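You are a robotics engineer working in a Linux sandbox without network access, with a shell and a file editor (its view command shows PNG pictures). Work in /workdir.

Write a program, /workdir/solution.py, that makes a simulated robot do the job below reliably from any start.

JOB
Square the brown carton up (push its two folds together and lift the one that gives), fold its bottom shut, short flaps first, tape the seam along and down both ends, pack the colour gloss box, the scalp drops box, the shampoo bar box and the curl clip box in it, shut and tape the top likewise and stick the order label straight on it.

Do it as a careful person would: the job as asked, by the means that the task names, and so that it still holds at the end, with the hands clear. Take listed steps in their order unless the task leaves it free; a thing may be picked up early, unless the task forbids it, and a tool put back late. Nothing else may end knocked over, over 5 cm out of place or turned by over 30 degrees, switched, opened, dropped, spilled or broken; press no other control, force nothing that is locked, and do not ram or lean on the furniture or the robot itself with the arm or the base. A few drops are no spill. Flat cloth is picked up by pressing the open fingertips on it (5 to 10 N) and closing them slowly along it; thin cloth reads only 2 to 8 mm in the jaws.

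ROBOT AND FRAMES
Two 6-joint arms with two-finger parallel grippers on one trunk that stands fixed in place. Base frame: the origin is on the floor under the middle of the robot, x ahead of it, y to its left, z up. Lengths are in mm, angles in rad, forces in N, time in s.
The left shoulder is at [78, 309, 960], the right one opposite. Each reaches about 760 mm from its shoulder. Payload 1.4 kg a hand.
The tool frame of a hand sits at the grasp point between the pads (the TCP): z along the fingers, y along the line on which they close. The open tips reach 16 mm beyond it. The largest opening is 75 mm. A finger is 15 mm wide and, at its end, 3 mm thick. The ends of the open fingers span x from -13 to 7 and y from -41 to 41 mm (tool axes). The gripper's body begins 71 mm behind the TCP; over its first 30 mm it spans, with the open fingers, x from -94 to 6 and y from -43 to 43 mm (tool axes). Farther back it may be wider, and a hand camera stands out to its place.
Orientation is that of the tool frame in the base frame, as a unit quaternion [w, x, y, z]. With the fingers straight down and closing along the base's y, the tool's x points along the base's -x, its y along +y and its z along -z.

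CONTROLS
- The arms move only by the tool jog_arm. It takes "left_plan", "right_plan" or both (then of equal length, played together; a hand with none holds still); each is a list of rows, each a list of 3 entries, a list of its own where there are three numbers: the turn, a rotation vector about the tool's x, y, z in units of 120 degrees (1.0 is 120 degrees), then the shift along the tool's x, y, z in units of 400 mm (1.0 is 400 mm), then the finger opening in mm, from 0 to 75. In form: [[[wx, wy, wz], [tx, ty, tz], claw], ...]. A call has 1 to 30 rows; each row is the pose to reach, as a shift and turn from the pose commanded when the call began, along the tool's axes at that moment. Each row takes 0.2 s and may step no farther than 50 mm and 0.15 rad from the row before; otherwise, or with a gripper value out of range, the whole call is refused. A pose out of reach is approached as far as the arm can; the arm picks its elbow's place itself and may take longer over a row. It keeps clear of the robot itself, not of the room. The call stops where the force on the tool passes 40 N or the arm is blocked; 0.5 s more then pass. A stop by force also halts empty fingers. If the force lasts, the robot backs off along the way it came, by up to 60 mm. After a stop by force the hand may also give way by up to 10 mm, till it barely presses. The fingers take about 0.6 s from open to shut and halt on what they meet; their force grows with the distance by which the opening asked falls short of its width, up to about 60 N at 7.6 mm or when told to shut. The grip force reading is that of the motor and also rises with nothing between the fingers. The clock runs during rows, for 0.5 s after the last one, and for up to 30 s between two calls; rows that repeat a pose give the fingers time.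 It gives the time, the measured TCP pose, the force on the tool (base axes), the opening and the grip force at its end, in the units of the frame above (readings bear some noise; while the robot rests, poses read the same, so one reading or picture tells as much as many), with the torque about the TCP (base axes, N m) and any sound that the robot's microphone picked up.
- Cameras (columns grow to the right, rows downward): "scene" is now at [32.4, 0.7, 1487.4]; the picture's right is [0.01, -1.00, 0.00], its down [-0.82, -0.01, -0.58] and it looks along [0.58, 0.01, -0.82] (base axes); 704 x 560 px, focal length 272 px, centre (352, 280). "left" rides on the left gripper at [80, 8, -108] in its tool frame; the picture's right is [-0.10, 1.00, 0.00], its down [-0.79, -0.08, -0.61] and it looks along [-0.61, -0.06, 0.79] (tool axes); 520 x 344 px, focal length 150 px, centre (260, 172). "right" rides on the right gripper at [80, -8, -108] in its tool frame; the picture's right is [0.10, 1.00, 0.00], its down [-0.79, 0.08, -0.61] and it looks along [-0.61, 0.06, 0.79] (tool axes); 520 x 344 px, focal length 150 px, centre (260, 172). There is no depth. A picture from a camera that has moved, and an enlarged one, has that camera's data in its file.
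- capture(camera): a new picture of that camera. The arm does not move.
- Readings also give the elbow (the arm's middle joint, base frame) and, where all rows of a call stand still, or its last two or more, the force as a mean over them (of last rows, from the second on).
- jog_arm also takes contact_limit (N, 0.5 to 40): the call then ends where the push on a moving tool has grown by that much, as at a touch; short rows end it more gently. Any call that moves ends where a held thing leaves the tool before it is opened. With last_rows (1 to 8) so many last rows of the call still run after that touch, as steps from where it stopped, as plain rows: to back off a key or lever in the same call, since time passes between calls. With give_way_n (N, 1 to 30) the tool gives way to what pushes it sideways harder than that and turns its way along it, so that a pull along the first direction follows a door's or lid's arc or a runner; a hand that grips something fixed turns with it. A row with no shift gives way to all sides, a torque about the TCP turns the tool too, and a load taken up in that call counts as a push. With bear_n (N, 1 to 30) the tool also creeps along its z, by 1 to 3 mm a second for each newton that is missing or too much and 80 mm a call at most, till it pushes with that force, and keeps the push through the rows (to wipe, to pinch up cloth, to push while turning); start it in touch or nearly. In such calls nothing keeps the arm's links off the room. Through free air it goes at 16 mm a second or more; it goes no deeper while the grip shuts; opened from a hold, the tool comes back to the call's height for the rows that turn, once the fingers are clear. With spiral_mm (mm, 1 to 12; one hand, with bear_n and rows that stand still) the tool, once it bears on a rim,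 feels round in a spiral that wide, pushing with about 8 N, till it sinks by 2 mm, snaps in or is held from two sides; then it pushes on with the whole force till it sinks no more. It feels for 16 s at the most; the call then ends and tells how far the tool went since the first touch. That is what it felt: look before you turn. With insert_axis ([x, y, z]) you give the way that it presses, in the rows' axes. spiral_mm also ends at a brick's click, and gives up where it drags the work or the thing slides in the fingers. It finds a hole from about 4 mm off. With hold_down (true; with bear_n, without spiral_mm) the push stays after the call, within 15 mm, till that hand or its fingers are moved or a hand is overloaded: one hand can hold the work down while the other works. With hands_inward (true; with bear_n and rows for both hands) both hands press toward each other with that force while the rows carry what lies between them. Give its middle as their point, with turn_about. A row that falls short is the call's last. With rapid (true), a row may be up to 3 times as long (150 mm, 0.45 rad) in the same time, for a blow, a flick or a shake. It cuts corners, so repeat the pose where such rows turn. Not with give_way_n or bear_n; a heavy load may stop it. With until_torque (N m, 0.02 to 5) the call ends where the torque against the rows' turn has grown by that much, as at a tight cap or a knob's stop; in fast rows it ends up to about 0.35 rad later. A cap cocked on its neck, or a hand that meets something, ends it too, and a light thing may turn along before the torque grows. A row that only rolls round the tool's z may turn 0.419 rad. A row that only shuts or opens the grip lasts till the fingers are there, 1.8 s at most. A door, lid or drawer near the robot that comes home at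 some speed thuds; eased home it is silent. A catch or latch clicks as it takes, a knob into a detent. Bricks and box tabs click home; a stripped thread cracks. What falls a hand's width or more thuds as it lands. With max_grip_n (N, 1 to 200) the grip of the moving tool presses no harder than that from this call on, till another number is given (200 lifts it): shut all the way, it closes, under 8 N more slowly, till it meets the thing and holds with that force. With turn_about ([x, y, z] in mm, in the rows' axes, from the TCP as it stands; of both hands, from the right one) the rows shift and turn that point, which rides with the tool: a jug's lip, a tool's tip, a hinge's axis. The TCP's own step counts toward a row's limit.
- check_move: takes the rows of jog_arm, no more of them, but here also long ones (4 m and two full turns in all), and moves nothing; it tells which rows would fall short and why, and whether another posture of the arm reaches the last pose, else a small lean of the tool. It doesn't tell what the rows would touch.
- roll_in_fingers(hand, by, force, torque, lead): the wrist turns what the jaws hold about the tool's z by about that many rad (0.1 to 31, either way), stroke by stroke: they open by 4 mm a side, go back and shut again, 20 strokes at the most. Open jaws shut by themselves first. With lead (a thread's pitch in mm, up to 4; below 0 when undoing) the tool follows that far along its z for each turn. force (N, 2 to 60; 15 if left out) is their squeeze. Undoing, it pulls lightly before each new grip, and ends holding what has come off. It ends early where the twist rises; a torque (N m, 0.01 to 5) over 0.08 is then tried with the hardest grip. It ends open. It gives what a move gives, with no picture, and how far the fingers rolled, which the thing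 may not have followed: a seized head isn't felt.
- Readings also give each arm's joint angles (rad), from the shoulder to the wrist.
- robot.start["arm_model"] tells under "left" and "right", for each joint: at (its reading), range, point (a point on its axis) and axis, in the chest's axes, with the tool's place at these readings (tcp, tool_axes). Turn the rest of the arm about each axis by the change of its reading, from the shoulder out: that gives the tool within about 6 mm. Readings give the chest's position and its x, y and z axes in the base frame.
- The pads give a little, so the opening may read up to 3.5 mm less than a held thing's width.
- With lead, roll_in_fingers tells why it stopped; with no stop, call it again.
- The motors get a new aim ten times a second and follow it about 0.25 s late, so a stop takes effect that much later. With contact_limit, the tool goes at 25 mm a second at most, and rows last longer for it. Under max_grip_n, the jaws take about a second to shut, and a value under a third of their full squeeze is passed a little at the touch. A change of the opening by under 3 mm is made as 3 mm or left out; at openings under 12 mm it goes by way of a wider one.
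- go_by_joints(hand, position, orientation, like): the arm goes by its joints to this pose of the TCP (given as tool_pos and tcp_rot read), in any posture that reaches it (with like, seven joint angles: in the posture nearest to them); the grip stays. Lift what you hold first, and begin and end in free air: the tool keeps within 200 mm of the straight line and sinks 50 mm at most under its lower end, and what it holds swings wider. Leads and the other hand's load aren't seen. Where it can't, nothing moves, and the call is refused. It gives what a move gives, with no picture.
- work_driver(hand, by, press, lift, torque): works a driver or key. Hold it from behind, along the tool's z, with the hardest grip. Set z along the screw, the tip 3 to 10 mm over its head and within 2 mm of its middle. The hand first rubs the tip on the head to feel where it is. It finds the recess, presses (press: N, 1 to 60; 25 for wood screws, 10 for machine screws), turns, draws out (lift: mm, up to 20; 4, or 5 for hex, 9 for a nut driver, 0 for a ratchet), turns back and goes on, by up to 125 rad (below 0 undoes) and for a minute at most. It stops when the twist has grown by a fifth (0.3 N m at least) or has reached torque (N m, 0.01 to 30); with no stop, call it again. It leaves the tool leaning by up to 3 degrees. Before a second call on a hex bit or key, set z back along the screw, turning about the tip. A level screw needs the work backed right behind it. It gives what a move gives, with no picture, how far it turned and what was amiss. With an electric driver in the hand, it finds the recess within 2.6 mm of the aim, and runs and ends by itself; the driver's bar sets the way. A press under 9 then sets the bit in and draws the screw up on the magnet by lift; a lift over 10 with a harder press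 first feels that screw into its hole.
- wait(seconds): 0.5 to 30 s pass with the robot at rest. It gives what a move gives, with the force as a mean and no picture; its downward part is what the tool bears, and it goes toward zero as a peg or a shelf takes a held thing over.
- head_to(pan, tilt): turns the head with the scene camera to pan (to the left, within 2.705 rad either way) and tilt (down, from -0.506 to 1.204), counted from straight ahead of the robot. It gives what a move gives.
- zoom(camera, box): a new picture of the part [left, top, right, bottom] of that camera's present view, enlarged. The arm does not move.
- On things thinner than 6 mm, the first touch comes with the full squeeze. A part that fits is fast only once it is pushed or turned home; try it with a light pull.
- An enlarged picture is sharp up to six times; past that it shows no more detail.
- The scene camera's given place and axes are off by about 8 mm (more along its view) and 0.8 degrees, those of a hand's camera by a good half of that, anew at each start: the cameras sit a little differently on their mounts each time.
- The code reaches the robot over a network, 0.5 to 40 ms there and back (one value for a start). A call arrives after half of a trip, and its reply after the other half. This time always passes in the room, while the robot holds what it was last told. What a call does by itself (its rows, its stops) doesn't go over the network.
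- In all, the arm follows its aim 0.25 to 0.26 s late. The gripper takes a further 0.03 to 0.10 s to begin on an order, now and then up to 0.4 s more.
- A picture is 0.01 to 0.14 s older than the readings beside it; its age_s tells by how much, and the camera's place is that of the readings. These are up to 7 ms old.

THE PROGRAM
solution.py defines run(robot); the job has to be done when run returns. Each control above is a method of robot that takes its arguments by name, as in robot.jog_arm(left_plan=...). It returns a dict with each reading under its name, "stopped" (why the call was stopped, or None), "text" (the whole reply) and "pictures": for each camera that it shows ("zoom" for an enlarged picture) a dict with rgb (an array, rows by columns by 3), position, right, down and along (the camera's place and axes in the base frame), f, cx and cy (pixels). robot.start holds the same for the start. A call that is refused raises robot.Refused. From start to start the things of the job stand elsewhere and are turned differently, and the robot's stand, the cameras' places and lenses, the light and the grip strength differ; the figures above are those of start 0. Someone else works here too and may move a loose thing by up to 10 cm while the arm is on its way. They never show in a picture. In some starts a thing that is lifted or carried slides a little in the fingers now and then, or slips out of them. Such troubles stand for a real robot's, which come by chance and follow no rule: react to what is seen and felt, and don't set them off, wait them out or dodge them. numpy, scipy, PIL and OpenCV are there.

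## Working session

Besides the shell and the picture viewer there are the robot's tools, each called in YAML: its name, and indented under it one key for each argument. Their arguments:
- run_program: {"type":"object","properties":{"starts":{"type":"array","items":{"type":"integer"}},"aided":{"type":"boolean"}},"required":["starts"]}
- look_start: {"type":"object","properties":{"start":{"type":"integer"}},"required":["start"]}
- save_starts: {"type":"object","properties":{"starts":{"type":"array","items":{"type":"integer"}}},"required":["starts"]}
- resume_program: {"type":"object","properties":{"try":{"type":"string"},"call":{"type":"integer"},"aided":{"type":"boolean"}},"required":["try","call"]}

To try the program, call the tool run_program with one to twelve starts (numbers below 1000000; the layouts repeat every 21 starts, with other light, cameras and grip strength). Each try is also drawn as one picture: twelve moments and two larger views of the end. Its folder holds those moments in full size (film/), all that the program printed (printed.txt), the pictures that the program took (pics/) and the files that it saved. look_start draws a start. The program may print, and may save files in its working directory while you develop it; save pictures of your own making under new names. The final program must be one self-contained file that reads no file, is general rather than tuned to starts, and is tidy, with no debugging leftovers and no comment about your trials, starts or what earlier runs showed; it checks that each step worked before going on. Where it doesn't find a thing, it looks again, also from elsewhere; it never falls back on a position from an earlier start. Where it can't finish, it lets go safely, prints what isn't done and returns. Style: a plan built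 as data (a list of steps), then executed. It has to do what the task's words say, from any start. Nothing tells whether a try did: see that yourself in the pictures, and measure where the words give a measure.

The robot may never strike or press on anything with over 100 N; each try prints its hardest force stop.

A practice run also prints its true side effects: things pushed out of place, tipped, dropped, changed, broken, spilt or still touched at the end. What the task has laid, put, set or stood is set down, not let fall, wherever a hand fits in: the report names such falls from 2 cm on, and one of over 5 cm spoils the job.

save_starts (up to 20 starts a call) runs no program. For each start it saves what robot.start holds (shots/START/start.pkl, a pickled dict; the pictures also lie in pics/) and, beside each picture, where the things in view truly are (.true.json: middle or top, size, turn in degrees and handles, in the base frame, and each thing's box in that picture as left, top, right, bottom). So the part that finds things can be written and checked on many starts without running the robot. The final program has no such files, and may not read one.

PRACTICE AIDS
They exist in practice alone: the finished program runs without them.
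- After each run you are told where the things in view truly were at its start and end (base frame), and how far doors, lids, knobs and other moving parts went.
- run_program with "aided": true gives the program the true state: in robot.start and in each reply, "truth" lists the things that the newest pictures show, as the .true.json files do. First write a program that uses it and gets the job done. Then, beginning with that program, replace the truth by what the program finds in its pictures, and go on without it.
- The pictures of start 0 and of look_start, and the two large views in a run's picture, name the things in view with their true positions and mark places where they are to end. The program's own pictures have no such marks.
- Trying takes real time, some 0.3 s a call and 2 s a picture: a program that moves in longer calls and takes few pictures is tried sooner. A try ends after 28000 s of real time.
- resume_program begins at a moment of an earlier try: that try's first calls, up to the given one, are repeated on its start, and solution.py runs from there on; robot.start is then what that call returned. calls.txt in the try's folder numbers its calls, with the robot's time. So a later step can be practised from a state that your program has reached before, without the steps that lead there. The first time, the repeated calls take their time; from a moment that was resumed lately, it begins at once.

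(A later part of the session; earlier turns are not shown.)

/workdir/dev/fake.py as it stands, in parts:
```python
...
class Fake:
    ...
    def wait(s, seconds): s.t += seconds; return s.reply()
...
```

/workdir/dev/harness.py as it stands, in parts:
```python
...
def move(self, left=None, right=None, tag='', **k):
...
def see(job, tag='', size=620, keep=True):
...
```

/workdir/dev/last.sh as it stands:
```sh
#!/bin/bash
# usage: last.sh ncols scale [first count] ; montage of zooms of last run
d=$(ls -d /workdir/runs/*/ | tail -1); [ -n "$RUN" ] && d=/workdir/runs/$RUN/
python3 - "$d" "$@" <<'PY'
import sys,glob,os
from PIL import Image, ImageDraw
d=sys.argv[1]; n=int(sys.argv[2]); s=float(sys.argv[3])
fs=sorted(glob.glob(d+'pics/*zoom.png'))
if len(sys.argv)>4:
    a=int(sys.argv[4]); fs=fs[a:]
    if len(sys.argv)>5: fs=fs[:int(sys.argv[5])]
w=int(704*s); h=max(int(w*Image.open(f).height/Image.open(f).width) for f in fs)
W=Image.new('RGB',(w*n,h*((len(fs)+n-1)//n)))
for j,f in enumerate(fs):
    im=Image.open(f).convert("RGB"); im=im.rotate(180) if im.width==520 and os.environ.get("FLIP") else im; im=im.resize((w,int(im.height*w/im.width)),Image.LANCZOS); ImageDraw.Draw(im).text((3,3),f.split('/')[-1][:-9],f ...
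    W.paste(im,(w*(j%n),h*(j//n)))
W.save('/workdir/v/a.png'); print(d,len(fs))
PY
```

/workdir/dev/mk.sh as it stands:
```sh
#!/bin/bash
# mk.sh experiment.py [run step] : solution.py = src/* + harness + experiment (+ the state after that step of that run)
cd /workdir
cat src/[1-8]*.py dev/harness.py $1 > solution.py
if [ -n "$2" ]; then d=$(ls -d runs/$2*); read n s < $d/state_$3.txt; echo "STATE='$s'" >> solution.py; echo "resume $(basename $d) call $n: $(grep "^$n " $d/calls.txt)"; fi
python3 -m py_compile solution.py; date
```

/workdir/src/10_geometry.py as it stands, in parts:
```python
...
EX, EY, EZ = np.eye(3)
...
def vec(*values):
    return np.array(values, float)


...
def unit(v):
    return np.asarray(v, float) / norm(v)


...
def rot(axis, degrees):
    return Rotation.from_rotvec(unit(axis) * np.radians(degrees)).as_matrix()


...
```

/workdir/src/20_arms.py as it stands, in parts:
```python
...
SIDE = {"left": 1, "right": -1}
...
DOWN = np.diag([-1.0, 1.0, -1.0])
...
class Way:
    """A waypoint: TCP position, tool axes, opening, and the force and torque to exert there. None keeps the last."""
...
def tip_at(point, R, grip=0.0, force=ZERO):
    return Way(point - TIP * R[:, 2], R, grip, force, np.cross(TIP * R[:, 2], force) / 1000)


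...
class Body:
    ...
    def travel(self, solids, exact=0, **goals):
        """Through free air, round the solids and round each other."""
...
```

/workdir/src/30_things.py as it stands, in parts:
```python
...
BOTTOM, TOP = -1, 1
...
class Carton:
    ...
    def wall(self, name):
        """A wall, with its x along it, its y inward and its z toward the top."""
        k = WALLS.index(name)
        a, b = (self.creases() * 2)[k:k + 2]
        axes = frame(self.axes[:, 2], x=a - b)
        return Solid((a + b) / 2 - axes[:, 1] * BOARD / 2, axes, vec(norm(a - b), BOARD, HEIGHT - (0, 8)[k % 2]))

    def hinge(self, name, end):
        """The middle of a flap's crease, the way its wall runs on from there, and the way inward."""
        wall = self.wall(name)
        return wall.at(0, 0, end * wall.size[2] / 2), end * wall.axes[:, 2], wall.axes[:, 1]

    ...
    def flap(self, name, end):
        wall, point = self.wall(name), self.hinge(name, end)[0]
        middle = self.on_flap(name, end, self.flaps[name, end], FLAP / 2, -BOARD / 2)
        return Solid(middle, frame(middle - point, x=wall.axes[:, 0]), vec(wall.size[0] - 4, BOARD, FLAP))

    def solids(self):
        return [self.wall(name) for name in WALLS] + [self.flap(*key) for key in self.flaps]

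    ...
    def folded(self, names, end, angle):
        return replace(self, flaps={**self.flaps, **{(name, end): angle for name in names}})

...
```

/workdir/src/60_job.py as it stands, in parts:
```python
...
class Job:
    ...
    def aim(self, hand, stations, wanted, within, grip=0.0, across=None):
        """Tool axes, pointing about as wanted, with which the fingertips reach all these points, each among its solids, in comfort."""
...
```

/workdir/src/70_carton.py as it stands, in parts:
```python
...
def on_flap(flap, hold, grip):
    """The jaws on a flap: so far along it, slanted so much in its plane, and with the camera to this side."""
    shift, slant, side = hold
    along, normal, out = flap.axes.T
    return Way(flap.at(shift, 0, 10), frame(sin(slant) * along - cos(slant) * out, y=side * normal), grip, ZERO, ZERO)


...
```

View /workdir/v/a.png

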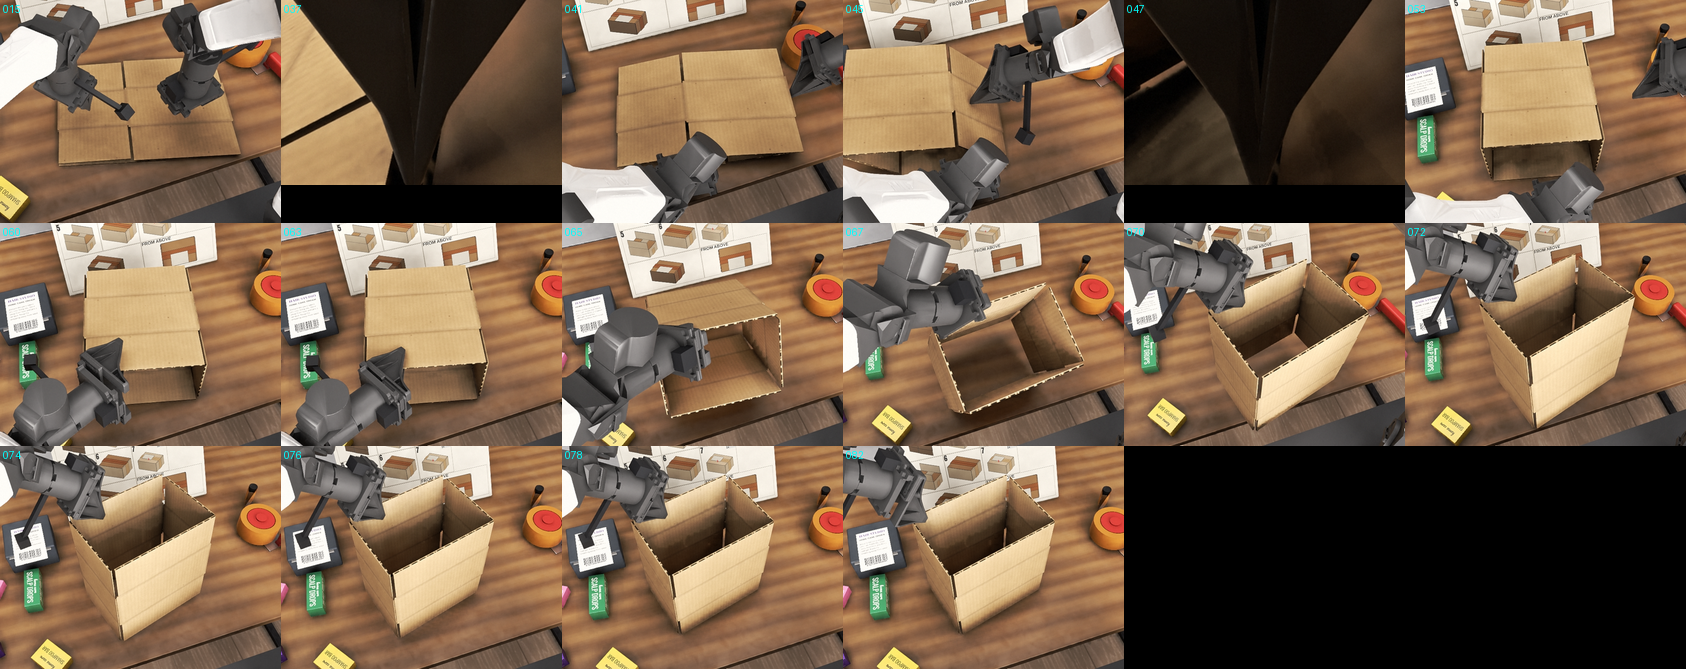

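```bash
cd /workdir
cat > src/72_flaps.py <<'E'
def on_faces(carton, name, end, angles, radius, push):
    """Points on a flap's outer face as it folds, each with the force that folds it."""
    points = [carton.on_flap(name, end, angle, radius, 3) for angle in angles]
    return [(p, push * unit(p - carton.on_flap(name, end, angle, radius, 10))) for p, angle in zip(points, angles)]


def fold_pair(job, names, end, angle, seconds):
    """Fold two facing flaps at once, one with each hand, so that their pushes balance."""
    body, carton = job.body, job.carton
    names = sorted(names, key=lambda name: -carton.wall(name).centre[1])
    R, course = {}, {}
    for hand, name in zip(SIDE, names):
        first = carton.flaps[name, end]
        angles = np.linspace(first, angle, 8)
        course[hand] = on_faces(carton, name, end, angles, 52, 1.5)
        rest = job.solids("carton") + [carton.flap(*key) for key in carton.flaps if key[0] not in names]
        stations = [(course[hand][k][0], rest + carton.folded(names, end, angles[k]).solids()) for k in (0, 3, 7)]
        R[hand] = job.aim(hand, stations, 0.45 * carton.hinge(name, end)[2] - EZ, 24)
    ready = {h: tip_at(c[0][0] - 14 * unit(c[0][1]), R[h]) for h, c in course.items()}
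    job.travel(exact=1, **ready)
    for k in (3, 6, 8):
        body.move(**{h: [tip_at(p, R[h], force=f) for p, f in c[k - 3 + (k == 8):k]] for h, c in course.items()}, step=8, hold=1, tag='fold')
        see(job, 'folding', 420, keep=False)
    body.wait(seconds)
    body.move(**{h: [tip_at(p, R[h]) for p, _ in c[:2:-1]] + [tip_at(c[3][0] + 60 * EZ, R[h])] for h, c in course.items()}, step=15)
    see(job, 'let go', 420)


E
cat > dev/x4.py <<'E'
def park(job):
    job.travel(right=Way(vec(250, -520, 960), rot(EZ, -45) @ DOWN))
def look(job):
    job.body.wait(5); see(job,'later',420)
STEPS=[('turn1',None),('short',fold_pair,('left','right'),BOTTOM,125,3),('look',look)]
E
dev/mk.sh dev/x4.py 035 turn1; python3 dev/fake.py | cut -c1-100
```

```text
resume 035_start12 call 67: 67 114.8 s zoom
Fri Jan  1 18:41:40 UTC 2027
aim left 0.78 [0.05, -0.51, -0.86] [-0.1, 0.85, -0.51]
aim right 0.64 [0.07, 0.03, -1.0] [0.21, -0.98, -0.01]
  fold #70 t=9.3 l tip=[426.8 -67.2 953. ] e=[ 0. -0. -0.] re=[ 0.  0. -0.] w=0.0
  fold #70 t=9.3 r tip=[ 470.9 -231.7  952.9] e=[0. 0. 0.] re=[ 0.  0. -0.] w=0.0
  fold #71 t=11.8 l tip=[433.2 -91.7 913.4] e=[-0.  0.  0.] re=[ 0. -0. -0.] w=0.0
  fold #71 t=11.8 r tip=[ 464.5 -207.2  913.3] e=[-0. -0.  0.] re=[-0. -0.  0.] w=0.0
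  fold #72 t=13.7 l tip=[431.5 -85.3 882.1] e=[0. 0. 0.] re=[ 0. -0. -0.] w=0.0
  fold #72 t=13.7 r tip=[ 466.2 -213.6  882. ] e=[-0.  0.  0.] re=[-0. -0.  0.] w=0.0
  !! reach  left -0.26
== short done #74 t=19.8 cpu=0.4
== look done #75 t=24.8 cpu=0.0
```

resume_program:
  try: "035_start12"
  call: 67
  aided: true

```text
start 12: the program ran to its end; ended at 143 s after 14 calls; force stops 0; side effects: none; picture: runs/036_start12/film.png
truly, at the start (base frame, mm): brown carton middle [440.0, -145.0, 742.0], turned -90.0 degrees; colour gloss box middle [359.0, 245.0, 758.0], turned 14.0 degrees; brown carton inside top [398.0, -145.0, 818.0], turned -90.0 degrees; scalp drops box middle [491.0, 96.0, 758.0], turned 84.0 degrees; shampoo bar box middle [310.0, 81.0, 755.0], turned -53.0 degrees; curl clip box middle [533.0, 201.0, 752.0], turned -28.0 degrees; order label middle [590.0, 80.0, 815.0], turned -90.0 degrees; brown carton left bottom flap middle [358.0, -110.0, 748.0], turned to 0.0 degrees (shut 90.0, open 0.0); brown carton front bottom flap middle [354.0, -145.0, 742.0], turned to 0.0 degrees (shut 90.0, open 0.0); brown carton left wall middle [440.0, -110.0, 748.0], turned to 2.0 degrees (shut 90.0, open 0.0); brown carton back bottom flap middle [354.0, -295.0, 751.0], turned to 0.0 degrees (shut 90.0, open 0.0); brown carton left top flap middle [522.0, -110.0, 748.0], turned to 0.0 degrees (shut 90.0, open 0.0); brown carton front top flap middle [526.0, -145.0, 742.0], turned to 0.0 degrees (shut 90.0, open 0.0); brown carton back wall middle [440.0, -295.0, 751.0], turned to 178.0 degrees (shut 90.0, open 0.0); brown carton back top flap middle [526.0, -295.0, 751.0], turned to 0.0 degrees (shut 90.0, open 0.0);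 label feeder middle [616.0, 80.0, 777.0], turned -90.0 degrees
truly, at the end (base frame, mm): brown carton middle [378.0, -191.0, 864.0], turned -78.0 degrees; colour gloss box middle [359.0, 245.0, 758.0], turned 14.0 degrees; brown carton inside top [453.0, -174.0, 906.0], turned -78.0 degrees; scalp drops box middle [491.0, 96.0, 758.0], turned 84.0 degrees; shampoo bar box middle [310.0, 81.0, 755.0], turned -53.0 degrees; curl clip box middle [533.0, 201.0, 752.0], turned -28.0 degrees; order label middle [590.0, 80.0, 815.0], turned -90.0 degrees; brown carton left bottom flap middle [432.0, -78.0, 946.0], turned to 8.5 degrees (shut 90.0, open 0.0); brown carton right bottom flap middle [476.0, -274.0, 942.0], turned to 27.1 degrees (shut 90.0, open 0.0); brown carton back bottom flap middle [532.0, -173.0, 950.0], turned to -1.4 degrees (shut 90.0, open 0.0); brown carton front bottom flap middle [377.0, -191.0, 950.0], turned to -1.5 degrees (shut 90.0, open 0.0); brown carton left wall middle [431.0, -72.0, 864.0], turned to 84.0 degrees (shut 90.0, open 0.0); brown carton right wall middle [479.0, -291.0, 864.0], turned to 84.0 degrees (shut 90.0, open 0.0); brown carton back wall middle [531.0, -173.0, 864.0], turned to 96.0 degrees (shut 90.0, open 0.0); brown carton left top flap middle [431.0, -72.0, 782.0], turned to 0.0 degrees (shut 90.0, open 0.0); brown carton right top flap middle [478.0, -291.0, 782.0], turned to -0.0 degrees (shut 90.0, open 0.0)
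truly, parts that move: brown carton left bottom flap turns from 90 (shut) to 0 (open) degrees: 0 at the start, 0 to 20.6 on the way, 8.5 at the end; brown carton front bottom flap turns from 90 (shut) to 0 (open) degrees: 0 at the start, -2.4 to 0 on the way, -1.5 at the end; brown carton left wall turns from 90 (shut) to 0 (open) degrees: 2 at the start, 2 to 135 on the way, 84 at the end; brown carton back bottom flap turns from 90 (shut) to 0 (open) degrees: 0 at the start, -13.5 to 0 on the way, -1.4 at the end; brown carton left top flap turns from 90 (shut) to 0 (open) degrees: 0 at the start, 0 to 0 on the way, 0 at the end; brown carton front top flap turns from 90 (shut) to 0 (open) degrees: 0 at the start, 0 to 4 on the way, 1.1 at the end; brown carton back wall turns from 90 (shut) to 0 (open) degrees: 178 at the start, 45 to 178 on the way, 96 at the end; brown carton back top flap turns from 90 (shut) to 0 (open) degrees: 0 at the start, 0 to 1.1 on the way, 1.1 at the end
```

```bash
cd /workdir && d=$(ls -d runs/*/ | tail -1); cat $d/out.txt; FLIP=1 dev/last.sh 3 0.7 -5
```

```text
aim left 0.78 [0.05, -0.51, -0.86] [-0.1, 0.85, -0.51]
aim right 0.64 [0.07, 0.03, -1.0] [0.21, -0.98, -0.01]
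  fold #71 t=125.7 l tip=[431.2 -44.4 948.2] e=[ 4.2 22.  -4.3] re=[3.2 0.4 1.9] w=0.0
  fold #71 t=125.7 r tip=[ 476.4 -246.   958.2] e=[  5.2 -13.6   5.3] re=[-2.2 -1.3 -1.3] w=0.0
  SEE folding #72 c=[ 449.5 -149.   864. ] psi=105.0 up=[0. 0.] ang=79.0 bb=-3 fb=-0 lb=13 lt=-0 rb=27 rt=-0 err=0.3
  fold #73 t=128.3 l tip=[438.4 -46.1 923.1] e=[ 5.  44.  10.5] re=[6.2 0.7 3.4] w=0.0
  fold #73 t=128.3 r tip=[ 470.7 -242.   932.9] e=[  5.7 -32.9  19.5] re=[-6.6 -2.  -2.5] w=0.0
  SEE folding #74 c=[ 447.  -153.4  864. ] psi=104.7 up=[-0. -0.] ang=76.7 bb=-11 bt=0 fb=-2 lb=18 lt=-0 rb=47 rt=-0 err=0.4
  fold #75 t=130.4 l tip=[441.8 -41.  905.4] e=[ 9.5 43.  24. ] re=[ 5.1 -0.7  4.3] w=0.0
  fold #75 t=130.4 r tip=[ 476.6 -253.1  919.5] e=[  9.3 -37.   37.2] re=[-8.8 -4.1 -2.3] w=0.0
  SEE folding #76 c=[ 447.5 -153.2  864. ] psi=104.6 up=[ 0. -0.] ang=76.7 bb=-13 bt=1 fb=-2 lb=21 lt=-0 rb=51 rt=-0 err=0.6
  !! reach  left -0.26
  SEE let go #79 c=[ 454.6 -181.7  864. ] psi=102.4 up=[-0. -0.] ang=84.0 bb=-1 fb=-2 lb=8 lt=0 rb=27 rt=-0 err=0.7
== short done #79 t=137.1 cpu=0.6
  SEE later #81 c=[ 454.6 -181.7  864. ] psi=102.4 up=[-0. -0.] ang=84.0 bb=-1 fb=-2 lb=8 lt=0 rb=27 rt=-0 err=0.7
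== look done #81 t=142.8 cpu=0.0
/workdir/runs/036_start12/ 5
```

View /workdir/v/a.png

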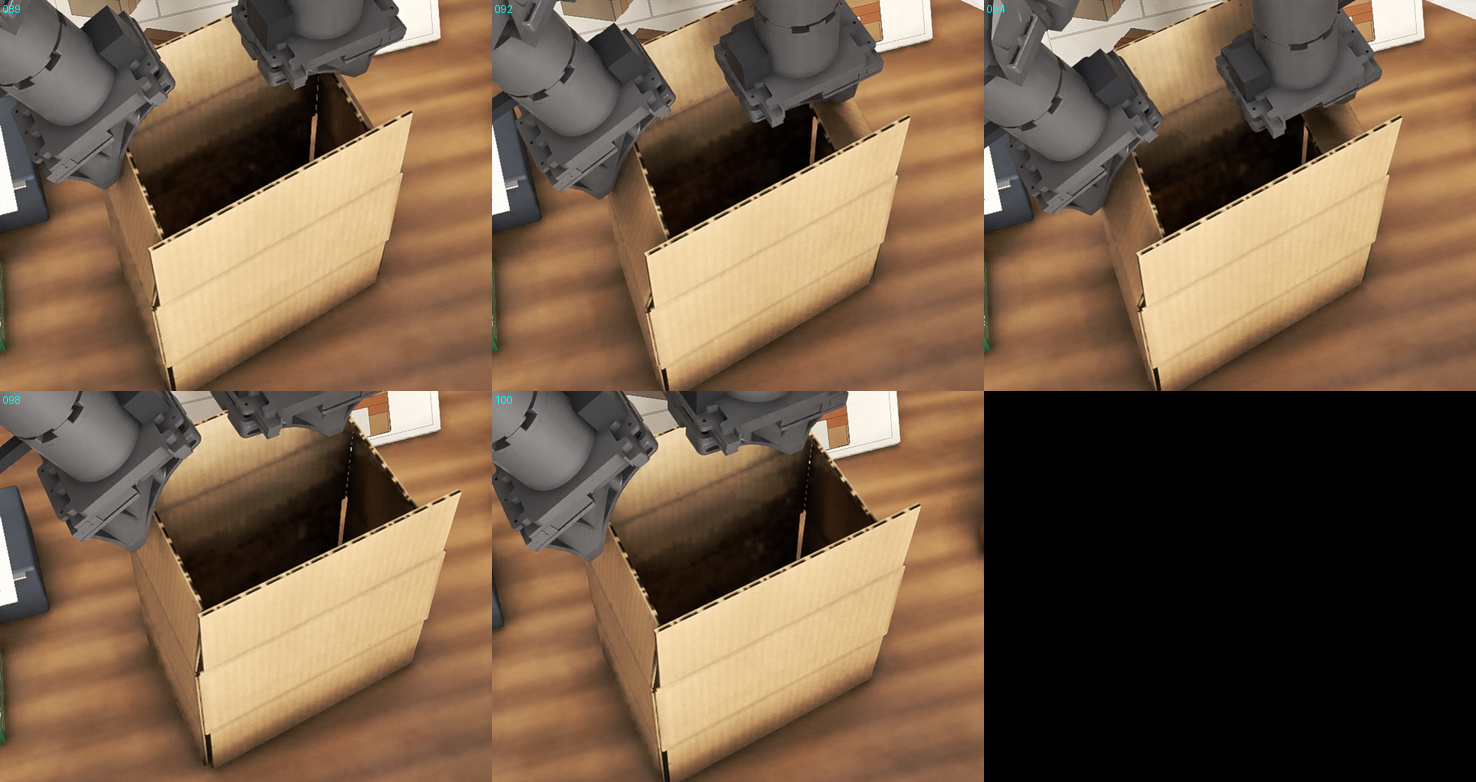

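```bash
cd /workdir && ls src dev runs | head -120
```

```text
dev:
cal.py
cal2.py
cal3.py
cal4.py
core.py
e1.py
e10.py
e11.py
e12.py
e13.py
e13b.py
e14.py
e2.py
e3.py
e4.py
e5.py
e6.py
e7.py
e8.py
e9.py
fake.py
fit.py
harness.py
ik.py
imp.py
kin.py
last.sh
layouts.py
lib0.py
mk.sh
mont.py
reach.py
reach2.py
vis.py
x1.py
x2.py
x3.py
x4.py

runs:
002_start1
003_start11
004_start11
005_start11
006_start11
007_start12
008_start12
009_start12
010_start12
011_start12
012_start12
013_start12
014_start12
015_start12
016_start12
017_start12
018_start12
019_start12
020_start12
021_start12
022_start12
023_start12
024_start12
025_start12
026_start12
027_start12
028_start12
029_start12
030_start12
031_start12
032_start12
033_start12
034_start12
035_start12
036_start12

src:
10_geometry.py
20_arms.py
30_things.py
60_job.py
70_carton.py
72_flaps.py
```

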